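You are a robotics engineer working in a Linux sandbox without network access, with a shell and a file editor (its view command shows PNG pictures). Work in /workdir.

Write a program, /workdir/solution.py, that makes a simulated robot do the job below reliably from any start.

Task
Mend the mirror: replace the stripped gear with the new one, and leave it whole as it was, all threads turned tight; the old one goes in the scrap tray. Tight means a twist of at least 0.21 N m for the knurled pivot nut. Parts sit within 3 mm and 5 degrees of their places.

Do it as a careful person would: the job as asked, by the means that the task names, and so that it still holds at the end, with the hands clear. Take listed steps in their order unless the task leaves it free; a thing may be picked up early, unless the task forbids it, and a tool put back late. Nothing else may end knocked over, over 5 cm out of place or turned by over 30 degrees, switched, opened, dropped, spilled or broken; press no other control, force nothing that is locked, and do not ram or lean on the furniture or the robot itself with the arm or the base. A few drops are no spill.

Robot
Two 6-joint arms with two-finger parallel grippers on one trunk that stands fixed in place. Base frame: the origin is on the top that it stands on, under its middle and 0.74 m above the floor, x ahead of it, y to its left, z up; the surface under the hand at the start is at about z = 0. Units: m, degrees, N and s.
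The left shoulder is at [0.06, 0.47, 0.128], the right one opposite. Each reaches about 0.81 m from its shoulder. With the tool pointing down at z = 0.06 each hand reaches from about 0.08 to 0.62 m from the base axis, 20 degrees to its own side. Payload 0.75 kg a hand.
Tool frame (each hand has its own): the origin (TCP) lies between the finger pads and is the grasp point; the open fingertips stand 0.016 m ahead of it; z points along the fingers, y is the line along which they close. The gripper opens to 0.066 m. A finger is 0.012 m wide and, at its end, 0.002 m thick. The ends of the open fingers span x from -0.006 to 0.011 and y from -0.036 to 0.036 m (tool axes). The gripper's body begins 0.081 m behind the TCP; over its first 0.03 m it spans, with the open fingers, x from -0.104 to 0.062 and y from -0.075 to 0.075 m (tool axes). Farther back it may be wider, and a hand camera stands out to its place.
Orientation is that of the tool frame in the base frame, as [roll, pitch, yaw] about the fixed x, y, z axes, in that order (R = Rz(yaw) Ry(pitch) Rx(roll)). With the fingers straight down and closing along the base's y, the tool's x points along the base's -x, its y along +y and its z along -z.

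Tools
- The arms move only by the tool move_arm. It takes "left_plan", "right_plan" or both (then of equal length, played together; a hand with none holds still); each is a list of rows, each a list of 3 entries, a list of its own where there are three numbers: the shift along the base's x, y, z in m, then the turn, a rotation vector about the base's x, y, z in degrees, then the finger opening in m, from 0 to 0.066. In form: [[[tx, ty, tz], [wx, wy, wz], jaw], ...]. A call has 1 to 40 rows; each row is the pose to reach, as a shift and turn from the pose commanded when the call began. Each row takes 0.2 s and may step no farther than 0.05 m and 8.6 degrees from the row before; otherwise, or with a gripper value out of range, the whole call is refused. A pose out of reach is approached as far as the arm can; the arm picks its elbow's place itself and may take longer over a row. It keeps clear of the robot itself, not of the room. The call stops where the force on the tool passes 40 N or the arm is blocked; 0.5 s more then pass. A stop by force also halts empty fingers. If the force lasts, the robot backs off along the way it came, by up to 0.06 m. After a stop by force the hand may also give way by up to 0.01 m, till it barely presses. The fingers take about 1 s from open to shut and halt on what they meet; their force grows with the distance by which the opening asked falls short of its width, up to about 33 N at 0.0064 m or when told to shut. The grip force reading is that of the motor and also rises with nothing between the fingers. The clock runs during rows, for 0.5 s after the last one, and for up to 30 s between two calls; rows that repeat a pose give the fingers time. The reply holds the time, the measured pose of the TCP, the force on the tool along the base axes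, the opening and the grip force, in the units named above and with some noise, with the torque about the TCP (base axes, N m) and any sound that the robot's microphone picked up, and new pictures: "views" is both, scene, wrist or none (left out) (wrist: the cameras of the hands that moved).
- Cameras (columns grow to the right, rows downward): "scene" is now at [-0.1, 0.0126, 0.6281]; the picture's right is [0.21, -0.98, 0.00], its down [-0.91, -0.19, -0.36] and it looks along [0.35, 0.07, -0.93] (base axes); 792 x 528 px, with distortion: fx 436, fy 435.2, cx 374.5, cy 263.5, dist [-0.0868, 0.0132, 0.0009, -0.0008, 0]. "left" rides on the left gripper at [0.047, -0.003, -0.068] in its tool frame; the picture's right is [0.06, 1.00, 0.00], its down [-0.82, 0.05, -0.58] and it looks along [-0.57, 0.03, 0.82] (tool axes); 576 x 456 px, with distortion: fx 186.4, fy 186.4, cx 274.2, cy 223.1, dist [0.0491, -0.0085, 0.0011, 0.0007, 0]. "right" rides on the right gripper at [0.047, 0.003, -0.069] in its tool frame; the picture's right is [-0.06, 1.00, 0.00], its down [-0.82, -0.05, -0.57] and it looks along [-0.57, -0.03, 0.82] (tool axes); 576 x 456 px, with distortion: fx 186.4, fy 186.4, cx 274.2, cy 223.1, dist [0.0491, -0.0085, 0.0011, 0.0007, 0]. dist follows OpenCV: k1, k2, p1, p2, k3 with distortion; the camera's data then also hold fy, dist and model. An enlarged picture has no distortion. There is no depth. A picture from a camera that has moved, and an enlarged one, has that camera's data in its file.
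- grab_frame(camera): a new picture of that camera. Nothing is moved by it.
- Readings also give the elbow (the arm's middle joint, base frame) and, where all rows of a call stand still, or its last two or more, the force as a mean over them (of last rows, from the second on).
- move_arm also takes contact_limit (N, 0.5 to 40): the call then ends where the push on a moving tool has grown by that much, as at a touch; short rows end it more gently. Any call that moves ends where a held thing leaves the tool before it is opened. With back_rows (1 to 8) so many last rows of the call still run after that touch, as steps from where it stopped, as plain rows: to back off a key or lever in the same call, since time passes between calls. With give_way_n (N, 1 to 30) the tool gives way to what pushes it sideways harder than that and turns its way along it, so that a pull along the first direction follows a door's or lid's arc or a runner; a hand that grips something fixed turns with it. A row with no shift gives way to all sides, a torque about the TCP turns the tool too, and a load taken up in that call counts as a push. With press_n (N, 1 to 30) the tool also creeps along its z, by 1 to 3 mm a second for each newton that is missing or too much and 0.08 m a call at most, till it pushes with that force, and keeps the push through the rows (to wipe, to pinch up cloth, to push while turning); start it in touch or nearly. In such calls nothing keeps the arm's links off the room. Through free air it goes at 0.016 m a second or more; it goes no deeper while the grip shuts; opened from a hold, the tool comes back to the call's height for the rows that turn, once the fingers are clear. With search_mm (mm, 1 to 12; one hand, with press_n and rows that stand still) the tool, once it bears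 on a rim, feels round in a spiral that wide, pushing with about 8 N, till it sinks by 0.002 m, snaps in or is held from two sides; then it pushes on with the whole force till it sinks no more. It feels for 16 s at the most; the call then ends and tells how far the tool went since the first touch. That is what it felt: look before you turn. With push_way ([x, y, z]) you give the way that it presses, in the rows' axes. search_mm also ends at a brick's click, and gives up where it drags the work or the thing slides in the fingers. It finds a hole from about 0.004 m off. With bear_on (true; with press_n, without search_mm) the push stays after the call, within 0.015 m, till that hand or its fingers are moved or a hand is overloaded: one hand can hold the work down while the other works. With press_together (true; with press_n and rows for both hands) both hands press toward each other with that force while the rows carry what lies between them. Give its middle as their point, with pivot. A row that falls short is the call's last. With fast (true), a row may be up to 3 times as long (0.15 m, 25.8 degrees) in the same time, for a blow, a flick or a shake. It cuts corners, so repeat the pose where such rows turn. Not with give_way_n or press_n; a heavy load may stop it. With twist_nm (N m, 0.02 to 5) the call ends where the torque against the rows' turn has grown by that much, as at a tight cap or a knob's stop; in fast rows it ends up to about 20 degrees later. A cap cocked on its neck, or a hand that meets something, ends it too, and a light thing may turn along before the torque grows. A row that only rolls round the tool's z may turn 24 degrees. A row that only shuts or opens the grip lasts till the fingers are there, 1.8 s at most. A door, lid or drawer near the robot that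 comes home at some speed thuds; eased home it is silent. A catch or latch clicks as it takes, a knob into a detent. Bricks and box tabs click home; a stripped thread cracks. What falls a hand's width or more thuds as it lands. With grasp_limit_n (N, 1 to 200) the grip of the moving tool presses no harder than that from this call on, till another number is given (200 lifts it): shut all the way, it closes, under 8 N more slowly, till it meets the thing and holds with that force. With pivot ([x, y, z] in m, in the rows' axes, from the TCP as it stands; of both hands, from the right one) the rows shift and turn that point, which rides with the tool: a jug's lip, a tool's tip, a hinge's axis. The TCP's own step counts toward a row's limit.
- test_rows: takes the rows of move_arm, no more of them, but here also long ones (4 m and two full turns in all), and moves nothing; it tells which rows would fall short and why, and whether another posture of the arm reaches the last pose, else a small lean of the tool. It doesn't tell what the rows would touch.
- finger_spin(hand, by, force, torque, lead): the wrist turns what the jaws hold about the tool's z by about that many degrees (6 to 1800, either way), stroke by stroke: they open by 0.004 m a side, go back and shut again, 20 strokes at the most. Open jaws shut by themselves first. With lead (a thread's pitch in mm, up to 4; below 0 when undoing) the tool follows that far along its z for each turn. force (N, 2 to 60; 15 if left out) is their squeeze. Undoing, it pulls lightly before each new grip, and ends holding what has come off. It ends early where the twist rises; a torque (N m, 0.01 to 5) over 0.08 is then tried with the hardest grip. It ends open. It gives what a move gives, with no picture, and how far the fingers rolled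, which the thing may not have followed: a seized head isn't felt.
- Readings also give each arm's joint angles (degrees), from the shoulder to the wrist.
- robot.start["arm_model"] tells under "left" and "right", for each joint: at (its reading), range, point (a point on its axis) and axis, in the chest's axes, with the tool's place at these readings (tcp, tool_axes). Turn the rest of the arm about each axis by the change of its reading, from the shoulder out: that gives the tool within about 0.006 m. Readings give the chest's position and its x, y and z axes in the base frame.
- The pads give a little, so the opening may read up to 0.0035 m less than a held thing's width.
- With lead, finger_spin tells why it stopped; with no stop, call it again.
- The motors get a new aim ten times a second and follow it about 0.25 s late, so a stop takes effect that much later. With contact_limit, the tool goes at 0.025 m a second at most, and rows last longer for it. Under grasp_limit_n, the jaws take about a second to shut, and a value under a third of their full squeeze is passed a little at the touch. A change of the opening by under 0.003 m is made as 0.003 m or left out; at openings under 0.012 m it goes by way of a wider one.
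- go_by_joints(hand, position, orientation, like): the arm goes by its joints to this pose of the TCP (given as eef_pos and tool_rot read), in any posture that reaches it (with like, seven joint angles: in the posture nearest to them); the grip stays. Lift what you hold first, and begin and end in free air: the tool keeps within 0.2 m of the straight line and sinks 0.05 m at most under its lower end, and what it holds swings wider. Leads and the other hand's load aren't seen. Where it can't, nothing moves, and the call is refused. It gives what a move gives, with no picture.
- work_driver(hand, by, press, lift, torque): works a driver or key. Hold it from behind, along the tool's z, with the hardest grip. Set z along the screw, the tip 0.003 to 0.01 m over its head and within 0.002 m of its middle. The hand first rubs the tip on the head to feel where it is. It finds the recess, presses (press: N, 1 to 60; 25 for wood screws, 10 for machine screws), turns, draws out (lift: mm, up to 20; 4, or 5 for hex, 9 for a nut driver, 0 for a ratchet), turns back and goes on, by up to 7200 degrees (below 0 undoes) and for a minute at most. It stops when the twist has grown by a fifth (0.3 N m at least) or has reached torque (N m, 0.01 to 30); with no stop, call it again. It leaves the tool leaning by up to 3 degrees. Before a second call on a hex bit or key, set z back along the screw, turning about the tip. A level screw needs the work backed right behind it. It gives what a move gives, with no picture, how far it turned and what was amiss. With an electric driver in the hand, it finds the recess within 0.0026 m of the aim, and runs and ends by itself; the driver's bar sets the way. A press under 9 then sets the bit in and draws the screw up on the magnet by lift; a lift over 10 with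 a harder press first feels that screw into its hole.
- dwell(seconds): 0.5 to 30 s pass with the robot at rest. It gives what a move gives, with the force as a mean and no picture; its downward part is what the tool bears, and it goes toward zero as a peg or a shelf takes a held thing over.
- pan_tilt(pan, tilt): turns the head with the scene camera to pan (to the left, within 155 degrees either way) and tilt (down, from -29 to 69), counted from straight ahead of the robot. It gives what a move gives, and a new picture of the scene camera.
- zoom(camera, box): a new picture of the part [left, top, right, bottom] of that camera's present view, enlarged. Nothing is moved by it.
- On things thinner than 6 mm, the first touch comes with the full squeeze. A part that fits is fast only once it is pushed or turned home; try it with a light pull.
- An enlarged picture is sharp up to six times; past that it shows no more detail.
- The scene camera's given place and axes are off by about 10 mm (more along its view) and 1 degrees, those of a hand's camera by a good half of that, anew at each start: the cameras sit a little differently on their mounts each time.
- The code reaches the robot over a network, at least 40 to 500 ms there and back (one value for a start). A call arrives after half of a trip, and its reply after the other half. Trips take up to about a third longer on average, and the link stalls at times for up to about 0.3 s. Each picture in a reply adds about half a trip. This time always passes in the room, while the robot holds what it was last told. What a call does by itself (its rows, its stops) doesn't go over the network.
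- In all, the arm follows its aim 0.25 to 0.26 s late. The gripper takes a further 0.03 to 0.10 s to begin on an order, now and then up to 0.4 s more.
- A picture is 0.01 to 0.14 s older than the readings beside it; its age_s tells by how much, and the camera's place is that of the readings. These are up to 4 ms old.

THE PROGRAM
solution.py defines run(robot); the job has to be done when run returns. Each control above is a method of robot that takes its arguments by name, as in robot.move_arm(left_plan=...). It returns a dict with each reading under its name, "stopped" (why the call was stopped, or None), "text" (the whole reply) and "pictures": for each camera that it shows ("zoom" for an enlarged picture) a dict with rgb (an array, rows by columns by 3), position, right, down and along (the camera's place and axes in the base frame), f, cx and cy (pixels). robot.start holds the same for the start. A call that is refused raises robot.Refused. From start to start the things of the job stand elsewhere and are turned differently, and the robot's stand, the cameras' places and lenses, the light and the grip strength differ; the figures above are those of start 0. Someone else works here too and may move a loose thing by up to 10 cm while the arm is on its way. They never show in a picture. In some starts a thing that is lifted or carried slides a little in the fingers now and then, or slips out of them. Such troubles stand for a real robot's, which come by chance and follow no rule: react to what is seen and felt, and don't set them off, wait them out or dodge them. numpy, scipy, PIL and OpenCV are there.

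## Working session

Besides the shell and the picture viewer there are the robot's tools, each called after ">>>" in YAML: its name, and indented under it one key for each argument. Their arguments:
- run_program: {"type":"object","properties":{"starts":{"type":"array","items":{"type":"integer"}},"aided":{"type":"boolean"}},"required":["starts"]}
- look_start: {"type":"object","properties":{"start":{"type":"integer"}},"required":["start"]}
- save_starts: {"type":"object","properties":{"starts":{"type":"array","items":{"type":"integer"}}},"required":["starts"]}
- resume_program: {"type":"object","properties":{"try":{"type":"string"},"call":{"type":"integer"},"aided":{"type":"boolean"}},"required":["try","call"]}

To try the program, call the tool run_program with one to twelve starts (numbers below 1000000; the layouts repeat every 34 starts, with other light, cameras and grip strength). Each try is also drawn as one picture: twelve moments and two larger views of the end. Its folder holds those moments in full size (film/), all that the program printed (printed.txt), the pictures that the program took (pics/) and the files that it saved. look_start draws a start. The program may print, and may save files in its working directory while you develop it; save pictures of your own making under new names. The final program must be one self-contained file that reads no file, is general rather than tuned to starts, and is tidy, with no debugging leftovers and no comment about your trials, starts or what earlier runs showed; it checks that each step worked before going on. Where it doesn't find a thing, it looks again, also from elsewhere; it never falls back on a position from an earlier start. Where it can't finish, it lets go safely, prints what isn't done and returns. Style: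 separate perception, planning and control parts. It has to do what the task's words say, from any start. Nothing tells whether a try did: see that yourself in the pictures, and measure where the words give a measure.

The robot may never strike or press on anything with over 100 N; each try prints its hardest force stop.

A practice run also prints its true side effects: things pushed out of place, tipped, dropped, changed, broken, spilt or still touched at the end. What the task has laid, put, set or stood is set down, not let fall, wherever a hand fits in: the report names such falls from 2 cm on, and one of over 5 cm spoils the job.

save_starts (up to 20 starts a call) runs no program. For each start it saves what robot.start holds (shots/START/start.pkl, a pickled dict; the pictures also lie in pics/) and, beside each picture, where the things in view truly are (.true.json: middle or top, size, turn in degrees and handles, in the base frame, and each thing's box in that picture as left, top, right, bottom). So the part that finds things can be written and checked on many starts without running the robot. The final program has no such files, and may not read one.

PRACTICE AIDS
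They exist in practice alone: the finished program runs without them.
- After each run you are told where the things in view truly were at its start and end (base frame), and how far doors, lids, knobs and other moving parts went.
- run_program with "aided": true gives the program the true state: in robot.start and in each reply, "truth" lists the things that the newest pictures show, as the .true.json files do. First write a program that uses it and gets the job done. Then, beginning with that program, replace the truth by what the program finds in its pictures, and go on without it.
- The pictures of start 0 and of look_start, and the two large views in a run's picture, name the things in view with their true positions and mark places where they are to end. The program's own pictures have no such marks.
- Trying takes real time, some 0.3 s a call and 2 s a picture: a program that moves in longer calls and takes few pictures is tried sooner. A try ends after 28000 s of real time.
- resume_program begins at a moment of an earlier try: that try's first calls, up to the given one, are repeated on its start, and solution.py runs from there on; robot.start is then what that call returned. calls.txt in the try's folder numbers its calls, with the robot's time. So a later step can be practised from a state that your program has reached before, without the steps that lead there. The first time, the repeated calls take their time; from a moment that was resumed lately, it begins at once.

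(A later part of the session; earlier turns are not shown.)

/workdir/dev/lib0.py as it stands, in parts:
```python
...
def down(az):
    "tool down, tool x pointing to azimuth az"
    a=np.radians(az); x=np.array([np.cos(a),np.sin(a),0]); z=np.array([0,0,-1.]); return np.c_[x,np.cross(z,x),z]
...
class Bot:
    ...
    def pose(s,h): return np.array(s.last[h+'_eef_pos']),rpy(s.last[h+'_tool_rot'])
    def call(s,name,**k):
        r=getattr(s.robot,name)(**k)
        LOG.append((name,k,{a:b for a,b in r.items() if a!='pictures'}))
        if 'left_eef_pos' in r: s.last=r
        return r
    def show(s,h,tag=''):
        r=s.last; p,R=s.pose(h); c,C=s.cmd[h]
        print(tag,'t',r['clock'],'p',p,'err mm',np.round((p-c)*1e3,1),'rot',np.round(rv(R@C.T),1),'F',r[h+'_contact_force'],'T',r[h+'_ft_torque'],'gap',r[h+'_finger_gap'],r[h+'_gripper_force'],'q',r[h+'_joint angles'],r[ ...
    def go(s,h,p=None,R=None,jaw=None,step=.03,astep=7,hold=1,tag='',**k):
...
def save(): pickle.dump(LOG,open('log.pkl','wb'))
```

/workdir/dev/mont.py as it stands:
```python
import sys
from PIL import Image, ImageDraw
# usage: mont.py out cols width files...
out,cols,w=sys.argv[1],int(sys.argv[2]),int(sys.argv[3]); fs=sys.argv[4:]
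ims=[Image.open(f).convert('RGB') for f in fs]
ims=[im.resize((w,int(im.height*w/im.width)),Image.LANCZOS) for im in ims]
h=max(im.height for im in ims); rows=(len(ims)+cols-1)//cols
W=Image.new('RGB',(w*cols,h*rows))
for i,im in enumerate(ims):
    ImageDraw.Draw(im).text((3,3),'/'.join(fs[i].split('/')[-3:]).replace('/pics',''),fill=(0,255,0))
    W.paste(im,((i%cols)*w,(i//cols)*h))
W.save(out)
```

View /tmp/m.png

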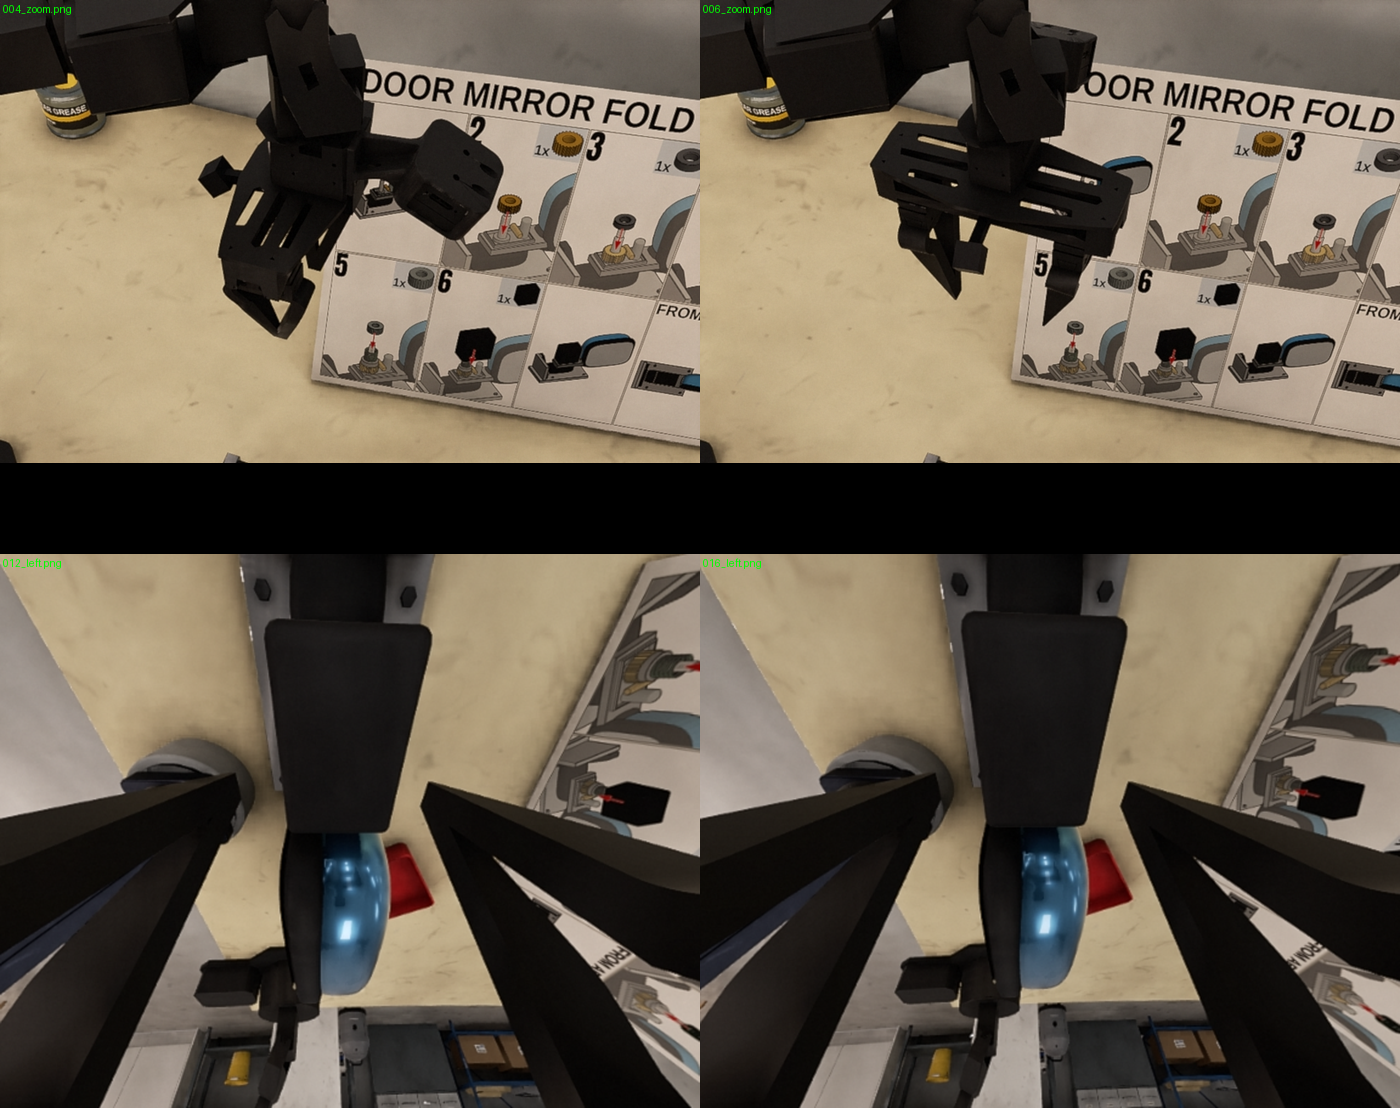

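```bash
cd /workdir/runs/005_start0/pics; python3 /workdir/dev/mont.py /tmp/m.png 2 700 *_zoom.png 024_left.png 007_left.png; python3 -c "
import pickle
L=pickle.load(open('../log.pkl','rb'))
for n,k,r in L:
    if r['stopped']: print(r['stopped']); print(r['text'][:300])
"; cat 025_zoom.json
```

```text
stopped in row 7 (left hand): the force on the tool changed by as much as was asked; the commanded pose now lies on the row's line, as far along as the tool got
clock: 28.2
left_eef_pos: [0.2687, 0.2503, 0.0659]
left_tool_rot: [-179.7, 0.7, 89.8]
left_contact_force: [-2.6, 1.2, -1.9]
left_ft_torque: [-0.28, -0.35, -0.02]
left_finger_gap: 0.0554
left_gripper_force: 23.0
left_joint angles: [46.0, -1.6, 0.0, 124.8, 0.8, 56.7, -44.6]
left_elbow: [0.095, 0.4328,
{"position": [0.1312, 0.149, 0.2419], "right": [0.9979, 0.0642, 0.0047], "down": [0.0501, -0.8208, 0.5691], "along": [0.0405, -0.5677, -0.8223], "f": 475.9, "cx": 262.0, "cy": 358.8, "age_s": 0.036}
```

View /tmp/m.png

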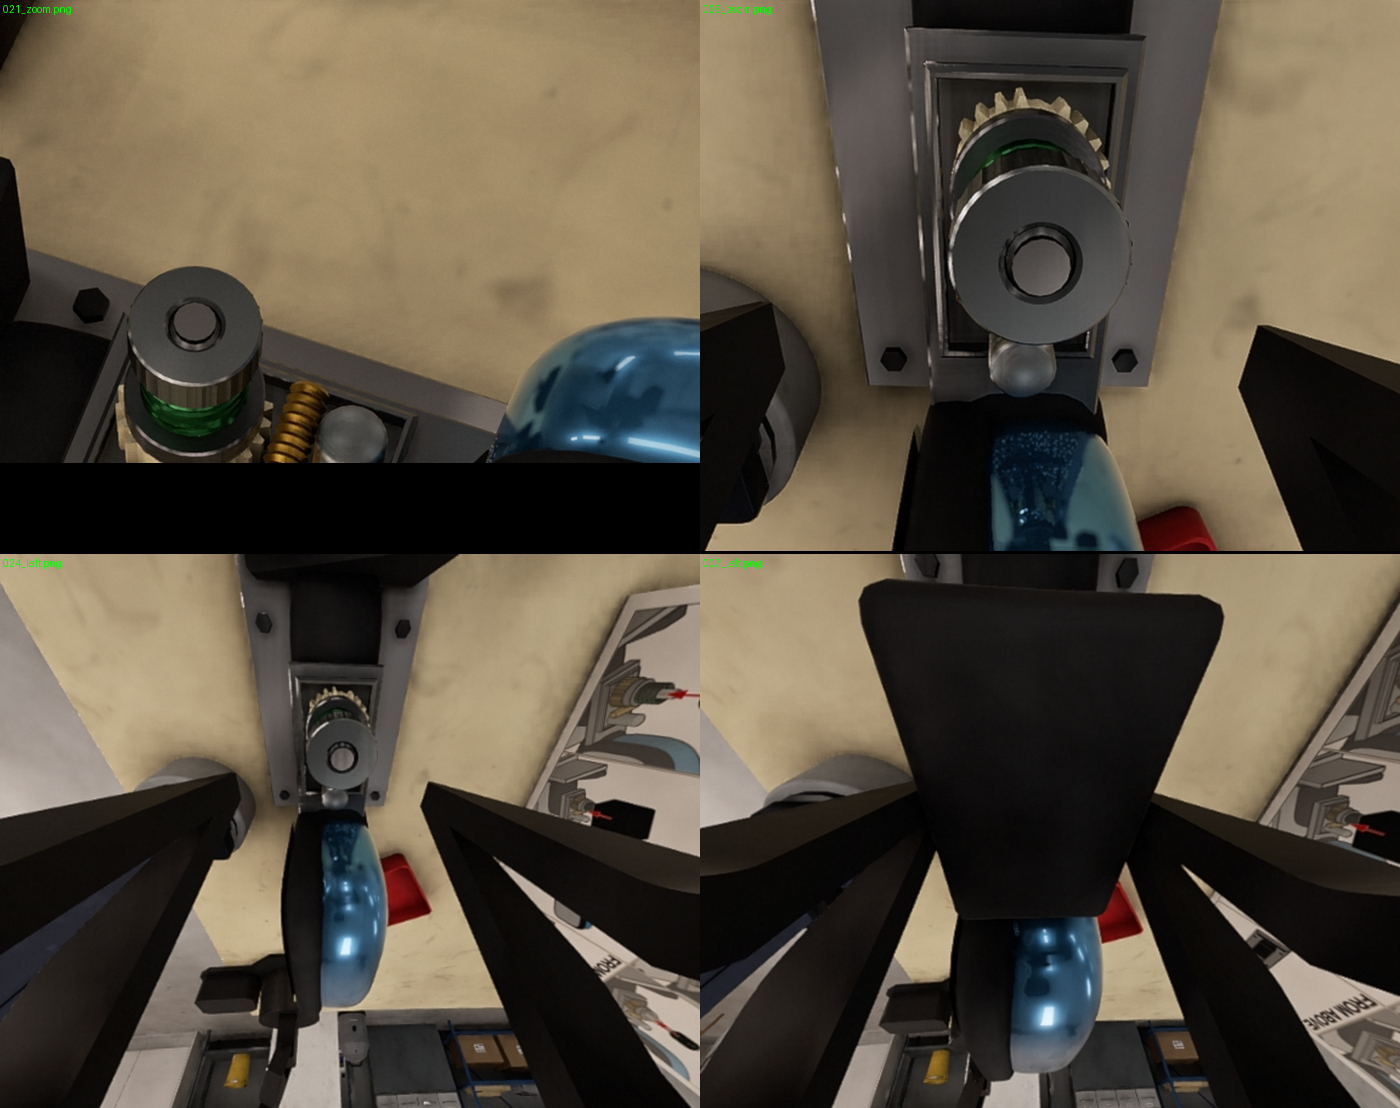

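```bash
cd /workdir
cat > dev/e3.py <<'EOF'
def T(b,name):
    for t in b.last.get('truth',[]):
        if name in t['name']: print('    ',t['name'],t.get('centre'),t['size'],'yaw',t['yaw'],'tilt',t.get('tilt'),t.get('foot_top_z'))
def run(robot):
    b=Bot(robot); h='left'
    b.cmd[h]=(np.array([.135,.1,.17]),down(90))
    X=np.array([.139,.101,0])
    b.go(h,X+[0,0,.15],down(90),jaw=.05,step=.01,views='wrist')
    b.go(h,X+[0,0,.128],down(90),step=.005,views='wrist',contact_limit=10)
    b.call('zoom',camera='left',box=[170,110,400,290])
    for i in range(4):
        r=b.call('finger_spin',hand=h,by=-720,force=25,lead=-1.5)
        print(r['text'].split('clock')[0], r['text'].split('head pan')[-1]); b.show(h)
        b.call('grab_frame',camera='left'); T(b,'nut'); T(b,'spring')
        if r['left_gripper_force']>5: break
    b.call('zoom',camera='left',box=[170,110,400,290])
    save()
EOF
cat dev/lib0.py dev/e3.py > solution.py; tail -3 runs/005_start0/calls.txt
```

```text
21 35.0 s move_arm
22 36.0 s move_arm
23 36.1 s zoom
```

>>> resume_program:
  try: "005_start0"
  call: 23
  aided: true

```text
start 0: the program ran to its end; ended at 309 s after 12 calls; force stops 0; side effects: none; picture: runs/006_start0/film.png
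truly, at the start (base frame, m): new gear middle [0.078, 0.246, 0.008], turned -74.0 degrees; drive cover middle [0.135, 0.085, 0.101], turned -90.0 degrees; scrap top [0.227, -0.158, 0.004], turned -59.0 degrees; paint tin middle [0.645, 0.62, 0.03], turned -84.0 degrees; parts box middle [0.635, -0.43, 0.035], turned -85.0 degrees
truly, at the end (base frame, m): new gear middle [0.078, 0.246, 0.008], turned -74.0 degrees; thrust ring middle [0.135, 0.1, 0.088], turned -90.0 degrees; pivot spring middle [0.135, 0.1, 0.105], turned -48.0 degrees; knurled pivot nut middle [0.135, 0.1, 0.134], turned 119.0 degrees; drive cover middle [0.267, 0.251, 0.039], turned -91.0 degrees; stripped gear middle [0.135, 0.1, 0.076], turned -90.0 degrees; scrap top [0.227, -0.158, 0.004], turned -59.0 degrees; scrap tray middle [0.227, -0.158, 0.014], turned -59.0 degrees; leaflet middle [0.467, -0.024, 0.133], turned -82.0 degrees; parts box middle [0.635, -0.43, 0.035], turned -85.0 degrees
 t 37.5 p [0.1376 0.102  0.1545] err mm [-1.4  1.   4.5] rot [ 0.2 -0.3  0.1] F [-0.5, -1.2, 4.7] T [0.29, 0.14, 0.03] gap 0.0506 0.0 q [78.2, 4.8, 0.0, 98.3, -0.3, 77.1, -11.6] None
 t 39.4 p [0.1378 0.1014 0.1329] err mm [-1.2  0.4  4.9] rot [ 0.2 -0.3  0.1] F [0.0, -1.6, 3.7] T [0.23, 0.09, 0.01] gap 0.0506 0.1 q [78.2, 6.0, 0.0, 101.0, -0.3, 73.3, -11.6] None
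 , tilt: [20.0, 65.0]
fingers rolled: -255.0
strokes: 5
 t 112.5 p [0.1395 0.109  0.1229] err mm [ 0.5  8.  -5.1] rot [  -0.4    1.5 -172.1] F [0.5, -0.6, 0.5] T [-0.05, 0.04, 0.05] gap 0.0658 0.1 q [77.5, 5.8, 0.0, 103.2, 0.1, 71.9, 175.3] None
     knurled pivot nut [0.135, 0.1, 0.125] [0.032, 0.032, 0.014] yaw 146.0 tilt 0 [0.118, 0.132]
     pivot spring [0.135, 0.1, 0.105] [0.028, 0.028, 0.024] yaw -90.0 tilt 0 [0.093, 0.117]
 , tilt: [20.0, 65.0]
fingers rolled: -700.0
strokes: 5
 t 175.5 p [0.1401 0.1088 0.125 ] err mm [ 1.1  7.8 -3. ] rot [  0.7  -1.7 165.3] F [0.3, 0.0, 0.2] T [0.0, 0.04, 0.0] gap 0.045 0.1 q [77.5, 5.9, 0.0, 102.8, 0.0, 72.6, 152.7] None
     knurled pivot nut [0.135, 0.1, 0.128] [0.032, 0.032, 0.014] yaw 118.0 tilt 0 [0.121, 0.135]
     pivot spring [0.135, 0.1, 0.105] [0.028, 0.028, 0.024] yaw -87.0 tilt 0 [0.093, 0.117]
 , tilt: [20.0, 65.0]
fingers rolled: -540.0
strokes: 4
 t 244.5 p [0.1397 0.1078 0.1291] err mm [0.7 6.8 1.1] rot [  0.8  -1.6 163.8] F [-0.9, -1.1, -0.5] T [-0.08, 0.04, 0.0] gap 0.0659 0.1 q [77.5, 5.8, 0.0, 102.0, 0.1, 73.4, 151.3] None
     knurled pivot nut [0.135, 0.1, 0.131] [0.032, 0.032, 0.014] yaw -63.0 tilt 0 [0.124, 0.138]
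     pivot spring [0.135, 0.1, 0.105] [0.028, 0.028, 0.024] yaw -49.0 tilt 0 [0.093, 0.117]
 , tilt: [20.0, 65.0]
fingers rolled: -540.0
strokes: 4
 t 308.9 p [0.1401 0.1099 0.1314] err mm [1.1 8.9 3.4] rot [  0.4  -1.5 166. ] F [0.3, 0.0, 0.5] T [-0.09, 0.05, 0.0] gap 0.0659 0.1 q [77.4, 5.2, 0.0, 102.3, 0.0, 73.6, 153.4] None
     knurled pivot nut [0.135, 0.1, 0.134] [0.032, 0.032, 0.014] yaw 119.0 tilt 0 [0.127, 0.141]
     pivot spring [0.135, 0.1, 0.105] [0.028, 0.028, 0.024] yaw -48.0 tilt 0 [0.093, 0.117]
```

```bash
cd /workdir; python3 -c "
import pickle
L=pickle.load(open('runs/006_start0/log.pkl','rb'))
for n,k,r in L:
    if n=='finger_spin': print({a:b for a,b in r.items() if not a.startswith(('left','right','truth','text','chest'))}); print(r['text'][-200:])
"; cat runs/006_start0/calls.txt | tail -13;  cd runs/006_start0/pics; ls *.png | tr '\n' ' ';  python3 /workdir/dev/mont.py /tmp/m.png 2 600 $(ls *_zoom.png | tail -2)
```

```text
{'stopped': None, 'clock': 112.5, 'head pan, tilt': [20.0, 65.0], 'fingers rolled': -255.0, 'strokes': 5}
t_elbow: [0.019, -0.47, 0.4309]
chest position: [0.0002, -0.0001, 0.1278]
chest axes: [[1.0, 0.0, 0.0], [0.0, 1.0, 0.0], [0.0, 0.0, 1.0]]
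head pan, tilt: [20.0, 65.0]
fingers rolled: -255.0
strokes: 5
{'stopped': None, 'clock': 175.5, 'head pan, tilt': [20.0, 65.0], 'fingers rolled': -700.0, 'strokes': 5}
t_elbow: [0.019, -0.47, 0.4309]
chest position: [0.0002, -0.0001, 0.1278]
chest axes: [[1.0, 0.0, 0.0], [0.0, 1.0, 0.0], [0.0, 0.0, 1.0]]
head pan, tilt: [20.0, 65.0]
fingers rolled: -700.0
strokes: 5
{'stopped': None, 'clock': 244.5, 'head pan, tilt': [20.0, 65.0], 'fingers rolled': -540.0, 'strokes': 4}
t_elbow: [0.019, -0.47, 0.4309]
chest position: [0.0002, -0.0001, 0.1278]
chest axes: [[1.0, 0.0, 0.0], [0.0, 1.0, 0.0], [0.0, 0.0, 1.0]]
head pan, tilt: [20.0, 65.0]
fingers rolled: -540.0
strokes: 4
{'stopped': None, 'clock': 308.9, 'head pan, tilt': [20.0, 65.0], 'fingers rolled': -540.0, 'strokes': 4}
t_elbow: [0.019, -0.47, 0.4309]
chest position: [0.0002, -0.0001, 0.1278]
chest axes: [[1.0, 0.0, 0.0], [0.0, 1.0, 0.0], [0.0, 0.0, 1.0]]
head pan, tilt: [20.0, 65.0]
fingers rolled: -540.0
strokes: 4
23 36.1 s zoom
24 37.5 s move_arm
25 39.4 s move_arm
26 39.5 s zoom
27 112.5 s finger_spin
28 112.6 s grab_frame
29 175.5 s finger_spin
30 175.6 s grab_frame
31 244.5 s finger_spin
32 244.6 s grab_frame
33 308.9 s finger_spin
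34 308.9 s grab_frame
35 309.0 s zoom
030_zoom.png 031_left.png 032_left.png 033_zoom.png 036_left.png 039_left.png 042_left.png 045_left.png 046_zoom.png 
```

View /tmp/m.png

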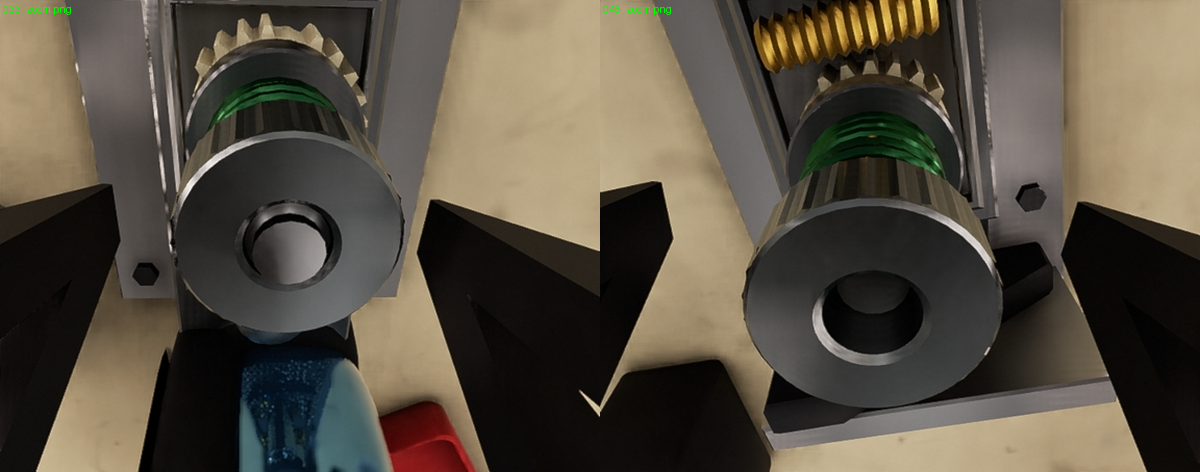

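```bash
cd /workdir; cat >> dev/lib0.py <<'EOF'
def T(b,*names):
    for t in b.last.get('truth',[]):
        if any(n in t['name'] for n in names): print('    ',t['name'],t.get('centre'),t['size'],'yaw',t['yaw'],'tilt',t.get('tilt'),t.get('foot_top_z'))
def sync(b,h): b.cmd[h]=b.pose(h)
def extra(r): return {a:b for a,b in r.items() if not a.startswith(('left','right','truth','text','chest','pictures','head'))}
EOF
cat > dev/e4.py <<'EOF'
def run(robot):
    b=Bot(robot); h='left'
    for i in range(3):
        r=b.call('finger_spin',hand=h,by=-720,force=25,lead=-2)
        print(extra(r), r['text'].split('head pan')[-1]); b.show(h)
        b.call('grab_frame',camera='left'); T(b,'nut','spring')
        if r['left_gripper_force']>5: break
    b.call('zoom',camera='left',box=[170,110,400,290])
    save()
EOF
cat dev/lib0.py dev/e4.py > solution.py
```

```text
(no output)
```

>>> resume_program:
  try: "006_start0"
  call: 35
  aided: true

```text
start 0: the program ran to its end; ended at 520 s after 7 calls; force stops 0; side effects: none; picture: runs/007_start0/film.png
truly, at the start (base frame, m): new gear middle [0.078, 0.246, 0.008], turned -74.0 degrees; drive cover middle [0.135, 0.085, 0.101], turned -90.0 degrees; scrap top [0.227, -0.158, 0.004], turned -59.0 degrees; paint tin middle [0.645, 0.62, 0.03], turned -84.0 degrees; parts box middle [0.635, -0.43, 0.035], turned -85.0 degrees
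truly, at the end (base frame, m): new gear middle [0.078, 0.246, 0.008], turned -74.0 degrees; thrust ring middle [0.135, 0.1, 0.088], turned -90.0 degrees; pivot spring middle [0.135, 0.1, 0.105], turned -48.0 degrees; knurled pivot nut middle [0.135, 0.1, 0.134], turned -67.0 degrees; drive cover middle [0.267, 0.251, 0.039], turned -91.0 degrees; stripped gear middle [0.135, 0.1, 0.076], turned -90.0 degrees; scrap top [0.227, -0.158, 0.004], turned -59.0 degrees; scrap tray middle [0.227, -0.158, 0.014], turned -59.0 degrees; leaflet middle [0.467, -0.024, 0.133], turned -82.0 degrees; parts box middle [0.635, -0.43, 0.035], turned -85.0 degrees
{'stopped': None, 'clock': 378.7, 'fingers rolled': -540.0, 'strokes': 4} , tilt: [20.0, 65.0]
fingers rolled: -540.0
strokes: 4
 t 378.7 p [0.1393 0.1069 0.1351] err mm [-1.  -3.   3.9] rot [-0.5  0.2 -1.3] F [0.5, 1.1, -0.2] T [-0.04, 0.06, 0.03] gap 0.0659 0.1 q [77.5, 5.2, 0.0, 101.5, 0.3, 73.9, 152.2] None
     pivot spring [0.135, 0.1, 0.105] [0.028, 0.028, 0.024] yaw -48.0 tilt 0 [0.093, 0.117]
     knurled pivot nut [0.135, 0.1, 0.134] [0.032, 0.032, 0.014] yaw -61.0 tilt 0 [0.127, 0.141]
{'stopped': None, 'clock': 448.6, 'fingers rolled': -540.0, 'strokes': 4} , tilt: [20.0, 65.0]
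fingers rolled: -540.0
strokes: 4
 t 448.6 p [0.1404 0.1112 0.1407] err mm [0.1 1.3 9.5] rot [-0.2  0.6  5.1] F [-0.1, 2.6, -1.5] T [-0.1, 0.04, 0.02] gap 0.0658 0.1 q [77.0, 4.5, 0.0, 101.4, 0.7, 75.1, 157.8] None
     pivot spring [0.135, 0.1, 0.105] [0.028, 0.028, 0.024] yaw -48.0 tilt 0 [0.093, 0.117]
     knurled pivot nut [0.135, 0.1, 0.134] [0.032, 0.032, 0.014] yaw 118.0 tilt 0 [0.127, 0.141]
{'stopped': None, 'clock': 519.8, 'fingers rolled': -530.0, 'strokes': 4} , tilt: [20.0, 65.0]
fingers rolled: -530.0
strokes: 4
 t 519.8 p [0.1401 0.1078 0.1393] err mm [-0.2 -2.1  8.1] rot [-0.5  0.7  1.9] F [0.1, -0.4, -1.1] T [-0.06, 0.07, 0.02] gap 0.0659 0.0 q [77.1, 4.9, 0.0, 101.1, 0.9, 74.6, 154.8] None
     pivot spring [0.135, 0.1, 0.105] [0.028, 0.028, 0.024] yaw -48.0 tilt 0 [0.093, 0.117]
     knurled pivot nut [0.135, 0.1, 0.134] [0.032, 0.032, 0.014] yaw -67.0 tilt 0 [0.127, 0.141]
```

```bash
cd /workdir; cat > dev/e5.py <<'EOF'
def put(b,h,xy,z,name):
    b.go(h,[*b.cmd[h][0][:2],.2],step=.01,views='wrist'); T(b,name)
    b.call('zoom',camera='left',box=[170,110,400,290])
    b.go(h,[*xy,.2],down(90))
    b.go(h,[*xy,z+.015],step=.02,views='wrist'); T(b,name)
    b.go(h,[*xy,z-.012],step=.004,contact_limit=4)
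    sync(b,h)
    b.go(h,jaw=.05,views='wrist'); T(b,name)
    b.go(h,[*xy,.2],down(90))
def run(robot):
    b=Bot(robot); h='left'
    b.go(h,[.139,.105,.136],jaw=.045)
    b.go(h,jaw=0,grasp_limit_n=20)
    b.go(h,b.cmd[h][0]+[0,0,.012],step=.003,views='wrist'); T(b,'nut')
    put(b,h,(.2,.33),.018,'nut')
    X=np.array([.139,.101,0])
    for name,z,zt,xy in(('spring',.112,.02,(.25,.36)),('ring',.096,.017,(.31,.36)),('stripped',.082,.017,(.33,.30))):
        b.go(h,X+[0,0,.2],down(90),jaw=.052)
        b.go(h,X+[0,0,.16],down(90),views='wrist')
        b.call('zoom',camera='left',box=[170,80,400,260])
        b.go(h,X+[0,0,z],down(90),step=.005,views='both',contact_limit=10)
        b.go(h,jaw=0,grasp_limit_n=15,views='wrist')
        T(b,name)
        put(b,h,xy,zt,name)
    b.call('grab_frame',camera='scene')
    b.call('zoom',camera='scene',box=[340,220,472,308])
    b.go(h,X+[0,0,.2],down(90),jaw=.066)
    b.go(h,X+[0,0,.16],down(90),views='wrist')
    b.call('zoom',camera='left',box=[170,80,400,260])
    save()
EOF
cat dev/lib0.py dev/e5.py > solution.py
```

```text
(no output)
```

>>> resume_program:
  try: "006_start0"
  call: 35
  aided: true

```text
start 0: the program ran to its end; ended at 400 s after 51 calls; force stops 5, the hardest at 63 N; side effects: none; picture: runs/008_start0/film.png
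truly, at the start (base frame, m): new gear middle [0.078, 0.246, 0.008], turned -74.0 degrees; drive cover middle [0.135, 0.085, 0.101], turned -90.0 degrees; scrap top [0.227, -0.158, 0.004], turned -59.0 degrees; paint tin middle [0.645, 0.62, 0.03], turned -84.0 degrees; parts box middle [0.635, -0.43, 0.035], turned -85.0 degrees
truly, at the end (base frame, m): new gear middle [0.078, 0.246, 0.008], turned -74.0 degrees; thrust ring middle [0.135, 0.1, 0.088], turned -76.0 degrees; pivot spring middle [0.136, 0.099, 0.105], turned -34.0 degrees; knurled pivot nut middle [0.135, 0.1, 0.133], turned 9.0 degrees; drive cover middle [0.28, 0.272, 0.039], turned -73.0 degrees; stripped gear middle [0.135, 0.1, 0.076], turned -76.0 degrees; scrap top [0.227, -0.158, 0.004], turned -59.0 degrees; scrap tray middle [0.227, -0.158, 0.014], turned -59.0 degrees; leaflet middle [0.467, -0.024, 0.133], turned -82.0 degrees; parts box middle [0.635, -0.43, 0.035], turned -85.0 degrees
27, -0.02] gap 0.0424 12.7 q [78.1, 9.3, 0.0, 106.4, 0.0, 64.4, -12.2] None
     stripped gear [0.134, 0.1, 0.076] [0.04, 0.04, 0.015] yaw -89.0 tilt 0 [0.068, 0.083]
 t 385.9 p [0.1398 0.103  0.1327] err mm [  0.8   2.  -67.3] rot [ 3.5  0.9 -0.1] F [0.9, -3.3, 1.3] T [0.23, 0.26, 0.03] gap 0.0288 12.1 q [77.7, 8.0, 0.0, 98.5, 0.1, 77.2, -12.4] stopped in row 10 (left hand): the force on the tool passed its limit at 63 N (the readings are from after the stop); the commanded pose is now the measured one
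     stripped gear [0.135, 0.1, 0.076] [0.04, 0.04, 0.015] yaw -76.0 tilt 0 [0.068, 0.083]
 t 388.0 p [0.2123 0.1776 0.1299] err mm [-117.7 -122.4  -70.1] rot [ 3.5  1.2 -0.1] F [0.1, -1.1, 0.1] T [0.16, 0.02, -0.05] gap 0.0 25.3 q [62.8, -0.1, 0.0, 109.3, -0.5, 74.5, -27.2] stopped in row 4 (left hand): the held thing left the tool; the commanded pose is now the measured one
 t 390.2 p [0.224  0.1751 0.0162] err mm [-106.  -124.9  -15.8] rot [1.7 0.  0.1] F [-0.3, -0.1, -0.3] T [-0.25, -0.21, -0.06] gap 0.0 26.0 q [61.4, 10.9, 0.0, 119.8, -1.1, 50.8, -27.8] stopped in row 9 (left hand): the force on the tool passed its limit at 56 N (the readings are from after the stop); the commanded pose is now the measured one
     stripped gear [0.135, 0.1, 0.076] [0.04, 0.04, 0.015] yaw -76.0 tilt 0 [0.068, 0.083]
 t 391.4 p [0.2239 0.1751 0.0162] err mm [-106.1 -124.9   11.2] rot [ 1.7  0.  -0. ] F [-1.1, 1.3, -1.7] T [-0.23, -0.23, -0.02] gap 0.0 26.0 q [61.4, 10.9, 0.0, 119.8, -1.1, 50.8, -27.9] stopped in row 3 (left hand): the force on the tool changed by as much as was asked; the commanded pose now lies on the row's line, as far along as the tool got
 t 393.0 p [0.2511 0.1808 0.0196] err mm [27.2  5.7  3.4] rot [-1.  -1.7  4. ] F [20.4, -8.7, -3.4] T [0.65, 1.3, 0.24] gap 0.0469 0.0 q [57.6, 10.9, 0.0, 119.0, -2.4, 49.9, -26.9] None
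     stripped gear [0.135, 0.1, 0.076] [0.04, 0.04, 0.015] yaw -76.0 tilt 0 [0.068, 0.083]
 t 395.6 p [0.3318 0.2972 0.1947] err mm [ 1.8 -2.8 -5.3] rot [0.6 1.1 0.1] F [0.1, -0.2, -4.6] T [-0.09, -0.27, 0.0] gap 0.0502 0.1 q [32.4, -5.8, 0.0, 103.1, 0.1, 84.0, -57.6] None
 t 398.6 p [0.14   0.0995 0.1972] err mm [ 1.  -1.5 -2.8] rot [ 0.4 -0.  -0. ] F [-1.4, 8.5, -4.1] T [-0.3, 0.0, -0.02] gap 0.0659 0.2 q [77.8, 4.3, 0.0, 90.7, 0.0, 85.5, -12.2] None
 t 399.8 p [0.1408 0.099  0.1621] err mm [ 1.8 -2.   2.1] rot [ 0.  -0.   0.1] F [0.0, -1.1, 4.8] T [0.25, 0.19, 0.03] gap 0.0659 0.1 q [77.7, 5.0, 0.0, 96.4, -0.1, 78.6, -12.2] None
```

```bash
cd /workdir; head -16 runs/008_start0/printed.txt | cut -c1-260; cd runs/008_start0/pics; ls *.png | tr '\n' ' '
```

```text
 t 310.2 p [0.139  0.1062 0.1358] err mm [ 0.   1.2 -0.2] rot [-0.1  0.  -0.1] F [-1.1, 5.2, -0.5] T [-0.04, 0.08, 0.05] gap 0.045 0.1 q [77.8, 5.4, 0.0, 101.2, 0.0, 74.3, 153.7] None
 t 311.7 p [0.1391 0.1062 0.1364] err mm [0.1 1.2 0.4] rot [0. 0. 0.] F [-0.4, 4.9, 0.8] T [-0.17, 0.03, -0.01] gap 0.0304 18.7 q [77.8, 5.5, 0.0, 100.9, -0.1, 74.6, 153.7] None
 t 313.5 p [0.1392 0.107  0.1389] err mm [ 0.2  2.  -9.1] rot [ 0.9  0.1 -0.1] F [-1.7, 6.6, -14.3] T [-0.26, 0.08, 0.0] gap 0.0304 19.2 q [77.8, 5.8, 0.0, 100.0, -0.2, 76.1, 153.8] None
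     knurled pivot nut [0.135, 0.1, 0.134] [0.032, 0.032, 0.014] yaw 119.0 tilt 0 [0.127, 0.141]
 t 315.9 p [0.1388 0.1042 0.185 ] err mm [ -0.2  -0.8 -15. ] rot [ 1.   0.3 -0.2] F [0.2, -1.2, 0.2] T [-0.01, 0.03, -0.01] gap 0.0 25.9 q [77.9, 4.7, 0.0, 92.5, 0.0, 84.9, 153.7] stopped in row 6 (left hand): the held thing left the tool; the commanded pose i
     knurled pivot nut [0.135, 0.1, 0.134] [0.032, 0.032, 0.014] yaw 121.0 tilt 0 [0.127, 0.141]
 t 321.6 p [0.1997 0.3273 0.1891] err mm [ -0.3  -2.7 -10.9] rot [ 0.5 -0.  -0.1] F [3.9, -4.2, 1.4] T [-0.09, -0.18, 0.01] gap 0.0 26.3 q [45.9, -29.8, 0.0, 125.4, -0.4, 84.8, -44.1] None
 t 324.2 p [0.1989 0.3287 0.0229] err mm [ -1.1  -1.3 -10.1] rot [ 0.3 -0.1 -0.1] F [1.3, -0.7, 4.5] T [0.23, 0.15, -0.05] gap 0.0 25.5 q [45.7, -14.0, 0.0, 148.7, -0.4, 45.5, -44.1] None
     knurled pivot nut [0.135, 0.1, 0.134] [0.032, 0.032, 0.014] yaw 121.0 tilt 0 [0.127, 0.141]
 t 325.7 p [0.1993 0.3284 0.0165] err mm [-0.7 -1.6 10.5] rot [ 0.2 -0.  -0.1] F [-1.3, 0.0, 1.0] T [-0.09, -0.25, -0.05] gap 0.0 25.5 q [45.7, -12.6, 0.0, 149.1, -0.3, 43.6, -44.3] stopped in row 4 (left hand): the force on the tool changed by as much as was 
 t 327.3 p [0.2023 0.328  0.0175] err mm [ 3.  -0.4  1. ] rot [-0.1 -0.6 -0.2] F [4.0, -1.7, -0.3] T [0.03, -0.04, -0.1] gap 0.0499 0.2 q [45.5, -12.7, 0.0, 148.9, -0.8, 43.5, -44.3] None
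     knurled pivot nut [0.135, 0.1, 0.134] [0.032, 0.032, 0.014] yaw 121.0 tilt 0 [0.127, 0.141]
 t 329.5 p [0.2009 0.3302 0.1941] err mm [ 0.9  0.2 -5.9] rot [ 0.8  0.2 -0.2] F [-0.7, -0.9, -5.6] T [-0.16, -0.28, -0.01] gap 0.0502 0.1 q [45.2, -29.9, 0.0, 124.5, -0.5, 86.2, -45.0] None
 t 331.8 p [0.141  0.1007 0.1988] err mm [ 2.  -0.3 -1.2] rot [ 0.7 -0.4 -0.2] F [-1.9, 8.6, -3.3] T [-0.28, -0.1, -0.01] gap 0.0502 0.2 q [77.9, 4.2, 0.0, 90.5, -0.6, 86.0, -12.3] None
 t 333.0 p [0.141  0.101  0.1618] err mm [2.  0.  1.8] rot [ 0.4 -0.5 -0.2] F [1.4, -1.4, 3.6] T [0.27, 0.03, -0.03] gap 0.0502 0.0 q [77.9, 4.9, 0.0, 96.7, -0.6, 78.7, -12.2] None
 t 335.9 p [0.1406 0.1011 0.1127] err mm [1.6 0.1 0.7] rot [ 0.3 -0.5 -0.2] F [-1.0, -0.9, 4.4] T [0.31, 0.03, 0.0] gap 0.0502 0.1 q [77.9, 7.4, 0.0, 103.2, -0.6, 69.7, -12.1] None
049_zoom.png 052_left.png 053_left.png 054_zoom.png 056_left.png 059_left.png 062_left.png 063_zoom.png 064_left.png 064_scene.png 065_left.png 066_left.png 067_zoom.png 069_left.png 071_left.png 074_left.png 075_zoom.png 076_left.png 076_scene.png 077_left.png 078_left.png 079_zoom.png 081_left.png 083_left.png 086_left.png 087_zoom.png 088_left.png 088_scene.png 089_left.png 090_left.png 091_zoom.png 093_left.png 095_left.png 097_scene.png 098_zoom.png 100_left.png 101_zoom.png 
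```

```bash
cd /workdir; tail -2 runs/007_start0/calls.txt; cat > dev/e6.py <<'EOF'
def run(robot):
    b=Bot(robot); h='left'
    b.go(h,[.139,.105,.136],jaw=.045)
    b.go(h,jaw=0,grasp_limit_n=25)
    for i in range(4):
        b.go(h,b.cmd[h][0]+[0,0,.003],step=.003,views='wrist'); T(b,'nut')
    for i in range(6):
        if b.pose(h)[0][2]>.145: break
        b.go(h,R=Rot.from_euler('z',45,degrees=True).as_matrix()@b.cmd[h][1] if b.last['left_joint angles'][6]<125 else b.cmd[h][1],views='wrist'); T(b,'nut')
    save()
EOF
cat dev/lib0.py dev/e6.py > solution.py
```

```text
41 519.9 s grab_frame
42 520.2 s zoom
```

>>> resume_program:
  try: "007_start0"
  call: 38
  aided: true

```text
start 0: the program ran to its end; ended at 458 s after 8 calls; force stops 0; side effects: dm nut is still touched; picture: runs/009_start0/film.png
truly, at the start (base frame, m): new gear middle [0.078, 0.246, 0.008], turned -74.0 degrees; drive cover middle [0.135, 0.085, 0.101], turned -90.0 degrees; scrap top [0.227, -0.158, 0.004], turned -59.0 degrees; paint tin middle [0.645, 0.62, 0.03], turned -84.0 degrees; parts box middle [0.635, -0.43, 0.035], turned -85.0 degrees
truly, at the end (base frame, m): new gear middle [0.078, 0.246, 0.008], turned -74.0 degrees; thrust ring middle [0.135, 0.1, 0.088], turned -90.0 degrees; pivot spring middle [0.135, 0.1, 0.105], turned -48.0 degrees; knurled pivot nut middle [0.135, 0.099, 0.143], turned 118.0 degrees; drive cover middle [0.267, 0.251, 0.039], turned -91.0 degrees; stripped gear middle [0.135, 0.1, 0.076], turned -90.0 degrees; scrap top [0.227, -0.158, 0.004], turned -59.0 degrees; scrap tray middle [0.227, -0.158, 0.014], turned -59.0 degrees; leaflet middle [0.467, -0.024, 0.133], turned -82.0 degrees; parts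 box middle [0.635, -0.43, 0.035], turned -85.0 degrees
 t 449.6 p [0.1391 0.1069 0.1371] err mm [0.1 1.9 1.1] rot [ 0.1 -0.   0.1] F [-0.8, 7.3, -0.5] T [0.26, 0.13, -0.03] gap 0.0448 0.0 q [77.4, 5.4, 0.0, 100.9, 0.6, 74.7, 158.3] None
 t 451.0 p [0.1394 0.1062 0.1367] err mm [0.4 1.2 0.7] rot [0.1 0.1 0.1] F [-1.6, 7.7, -0.3] T [-0.15, 0.04, -0.01] gap 0.0306 22.5 q [77.3, 5.6, 0.0, 100.8, 0.8, 74.7, 158.2] None
 t 452.2 p [0.1392 0.1062 0.138 ] err mm [ 0.2  1.2 -1. ] rot [0.1 0.1 0.1] F [-1.4, 7.7, -1.1] T [-0.29, 0.01, 0.03] gap 0.0306 22.0 q [77.3, 5.6, 0.0, 100.5, 0.8, 75.1, 158.2] None
     knurled pivot nut [0.135, 0.1, 0.136] [0.032, 0.032, 0.014] yaw 118.0 tilt 0 [0.129, 0.143]
 t 453.4 p [0.1393 0.1055 0.1401] err mm [ 0.3  0.5 -1.9] rot [0.2 0.2 0.1] F [-1.3, 6.2, -3.8] T [-0.3, 0.0, -0.01] gap 0.0306 21.9 q [77.3, 5.6, 0.0, 100.1, 0.8, 75.6, 158.2] None
     knurled pivot nut [0.135, 0.099, 0.138] [0.032, 0.032, 0.014] yaw 118.0 tilt 0 [0.131, 0.145]
 t 454.6 p [0.1395 0.1058 0.1414] err mm [ 0.5  0.8 -3.6] rot [0.4 0.1 0.1] F [-1.4, 5.8, -4.3] T [-0.27, -0.01, -0.02] gap 0.0306 22.4 q [77.3, 5.6, 0.0, 99.8, 0.8, 76.0, 158.2] None
     knurled pivot nut [0.135, 0.1, 0.139] [0.032, 0.032, 0.014] yaw 118.0 tilt 0 [0.132, 0.146]
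 t 455.8 p [0.1396 0.1053 0.1448] err mm [ 0.6  0.3 -3.2] rot [0.5 0.2 0.1] F [-1.3, 5.4, -5.0] T [-0.31, -0.01, -0.01] gap 0.0306 21.8 q [77.3, 5.6, 0.0, 99.2, 0.8, 76.8, 158.2] None
     knurled pivot nut [0.135, 0.099, 0.143] [0.032, 0.032, 0.014] yaw 118.0 tilt 0 [0.135, 0.15]
 t 456.8 p [0.1396 0.1052 0.145 ] err mm [ 0.6  0.2 -3. ] rot [0.5 0.2 0.1] F [-1.0, 3.8, -5.6] T [-0.3, -0.04, -0.01] gap 0.0306 22.1 q [77.3, 5.6, 0.0, 99.1, 0.8, 76.8, 158.2] None
     knurled pivot nut [0.135, 0.099, 0.143] [0.032, 0.032, 0.014] yaw 118.0 tilt 0 [0.136, 0.15]
 t 457.8 p [0.1396 0.105  0.1452] err mm [ 0.6  0.  -2.8] rot [0.4 0.2 0.1] F [-0.8, 3.4, -4.8] T [-0.22, -0.01, 0.0] gap 0.0306 22.1 q [77.3, 5.6, 0.0, 99.1, 0.8, 76.8, 158.2] None
     knurled pivot nut [0.135, 0.099, 0.143] [0.032, 0.032, 0.014] yaw 118.0 tilt 0 [0.136, 0.15]
```

```bash
cd /workdir; tail -1 runs/009_start0/calls.txt
cat > dev/e5.py <<'EOF'
def put(b,h,xy,z,name):
    r=b.go(h,[*b.cmd[h][0][:2],.19],step=.005,views='wrist',contact_limit=12); T(b,name)
    if r['stopped']: raise SystemExit
    b.call('zoom',camera='left',box=[170,110,400,290])
    b.go(h,[*xy,.19],down(90))
    b.go(h,[*xy,z+.015],step=.02,views='wrist'); T(b,name)
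    b.go(h,[*xy,z-.012],step=.004,contact_limit=4)
    sync(b,h)
    b.go(h,jaw=.05,views='wrist'); T(b,name)
    b.go(h,[*xy,.2],down(90))
def run(robot):
  try:
    b=Bot(robot); h='left'; b.jaw[h]=0
    put(b,h,(.17,.32),.018,'nut')
    X=np.array([.139,.101,0])
    for name,z,zt,xy in(('spring',.112,.02,(.22,.36)),('ring',.096,.017,(.29,.36)),('stripped',.082,.017,(.35,.33))):
        b.go(h,X+[0,0,.2],down(90),jaw=.052)
        b.go(h,X+[0,0,.16],down(90),views='wrist')
        b.call('zoom',camera='left',box=[170,80,400,260])
        b.go(h,X+[0,0,z],down(90),step=.005,views='both',contact_limit=10)
        b.go(h,jaw=0,grasp_limit_n=15,views='wrist')
        T(b,name)
        put(b,h,xy,zt,name)
    b.call('grab_frame',camera='scene')
    b.call('zoom',camera='scene',box=[340,220,472,308])
    b.go(h,X+[0,0,.2],down(90),jaw=.066)
    b.go(h,X+[0,0,.16],down(90),views='wrist')
    b.call('zoom',camera='left',box=[170,80,400,260])
  except SystemExit: pass
  save()
EOF
cat dev/lib0.py dev/e5.py > solution.py
```

```text
46 457.8 s move_arm
```

>>> resume_program:
  try: "009_start0"
  call: 46
  aided: true

```text
start 0: the program ran to its end; ended at 534 s after 37 calls; force stops 0; side effects: none; picture: runs/010_start0/film.png
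truly, at the start (base frame, m): new gear middle [0.078, 0.246, 0.008], turned -74.0 degrees; drive cover middle [0.135, 0.085, 0.101], turned -90.0 degrees; scrap top [0.227, -0.158, 0.004], turned -59.0 degrees; paint tin middle [0.645, 0.62, 0.03], turned -84.0 degrees; parts box middle [0.635, -0.43, 0.035], turned -85.0 degrees
truly, at the end (base frame, m): new gear middle [0.078, 0.246, 0.008], turned -74.0 degrees; pivot spring middle [0.22, 0.364, 0.012], turned -49.0 degrees; knurled pivot nut middle [0.169, 0.307, 0.007], turned -54.0 degrees; drive cover middle [0.267, 0.251, 0.039], turned -91.0 degrees; stripped gear middle [0.292, 0.365, 0.008], turned -90.0 degrees; scrap top [0.227, -0.158, 0.004], turned -59.0 degrees; scrap tray middle [0.227, -0.158, 0.014], turned -59.0 degrees; leaflet middle [0.467, -0.024, 0.133], turned -82.0 degrees; parts box middle [0.635, -0.43, 0.035], turned -85.0 degrees
.0349] err mm [-0.2  0.4  2.9] rot [-0.2  0.  -0.1] F [1.5, 0.5, 3.8] T [0.17, 0.25, -0.05] gap 0.0395 12.9 q [25.4, -5.8, 0.0, 137.1, 0.2, 48.7, -64.9] None
     thrust ring [0.29, 0.366, 0.026] [0.036, 0.036, 0.01] yaw -90.0 tilt 6 [0.019, 0.033]
     pivot spring [0.22, 0.364, 0.012] [0.028, 0.028, 0.024] yaw -49.0 tilt 0 [0.0, 0.024]
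 t 519.4 p [0.2912 0.3598 0.0279] err mm [ 1.2 -0.2 22.9] rot [-0.3 -0.1 -0.1] F [3.3, -2.4, -3.2] T [-0.17, -0.32, 0.02] gap 0.0395 12.8 q [25.4, -4.6, 0.0, 137.4, 0.2, 46.9, -64.9] stopped in row 4 (left hand): the force on the tool changed by as much as was asked; the commanded pose now lies on the row's line, as far along as the tool got
 t 520.6 p [0.2905 0.3601 0.0278] err mm [-0.7  0.3 -0.1] rot [ 0.1 -0.  -0. ] F [7.7, -2.7, -3.3] T [-0.1, -0.15, 0.0] gap 0.0494 0.1 q [25.4, -4.6, 0.0, 137.5, 0.2, 46.9, -65.0] None
     thrust ring [0.292, 0.364, 0.02] [0.036, 0.036, 0.01] yaw -90.0 tilt 0 [0.015, 0.025]
     pivot spring [0.22, 0.364, 0.012] [0.028, 0.028, 0.024] yaw -49.0 tilt 0 [0.0, 0.024]
 t 522.6 p [0.2895 0.3596 0.1954] err mm [-0.5 -0.4 -4.6] rot [ 0.5  0.9 -0.1] F [0.7, -0.5, -4.8] T [-0.25, -0.24, 0.01] gap 0.0494 0.2 q [25.7, -18.6, 0.0, 115.5, -0.1, 84.2, -64.4] None
 t 525.4 p [0.1405 0.1023 0.1959] err mm [ 1.5  1.3 -4.1] rot [ 0.8 -0.1 -0.2] F [-2.2, 8.4, -5.1] T [-0.29, -0.02, -0.02] gap 0.0525 0.0 q [77.8, 4.0, 0.0, 91.3, -0.3, 85.5, -12.5] None
 t 526.6 p [0.1405 0.1023 0.1613] err mm [1.5 1.3 1.3] rot [ 0.4 -0.2 -0.1] F [0.9, -1.2, 4.3] T [0.29, 0.1, -0.03] gap 0.0525 0.1 q [77.8, 4.7, 0.0, 97.0, -0.3, 78.6, -12.3] None
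 t 530.7 p [0.1399 0.1015 0.0847] err mm [0.9 0.5 2.7] rot [ 0.4 -0.2 -0.1] F [0.0, -1.4, 3.5] T [0.31, 0.1, 0.01] gap 0.0525 0.0 q [78.0, 9.4, 0.0, 106.2, -0.3, 64.8, -12.1] None
 t 532.7 p [0.1352 0.1013 0.0835] err mm [-3.8  0.3  1.5] rot [ 0.6  0.1 -0.5] F [-1.0, -3.1, 9.9] T [0.42, -0.06, -0.02] gap 0.039 13.5 q [78.5, 9.5, 0.0, 106.3, 0.0, 64.8, -12.1] None
     stripped gear [0.292, 0.365, 0.008] [0.04, 0.04, 0.015] yaw -90.0 tilt 0 [0.0, 0.015]
 t 534.0 p [0.1351 0.1011 0.0853] err mm [  -3.9    0.1 -104.7] rot [ 0.7  0.2 -0.4] F [-0.2, 0.2, 1.3] T [0.31, 0.1, -0.03] gap 0.0272 0.1 q [78.5, 9.5, 0.0, 106.0, 0.0, 65.3, -12.0] stopped in row 3 (left hand): the force on the tool changed by as much as was asked; the commanded pose now lies on the row's line, as far along as the tool got
     stripped gear [0.292, 0.365, 0.008] [0.04, 0.04, 0.015] yaw -90.0 tilt 0 [0.0, 0.015]
```

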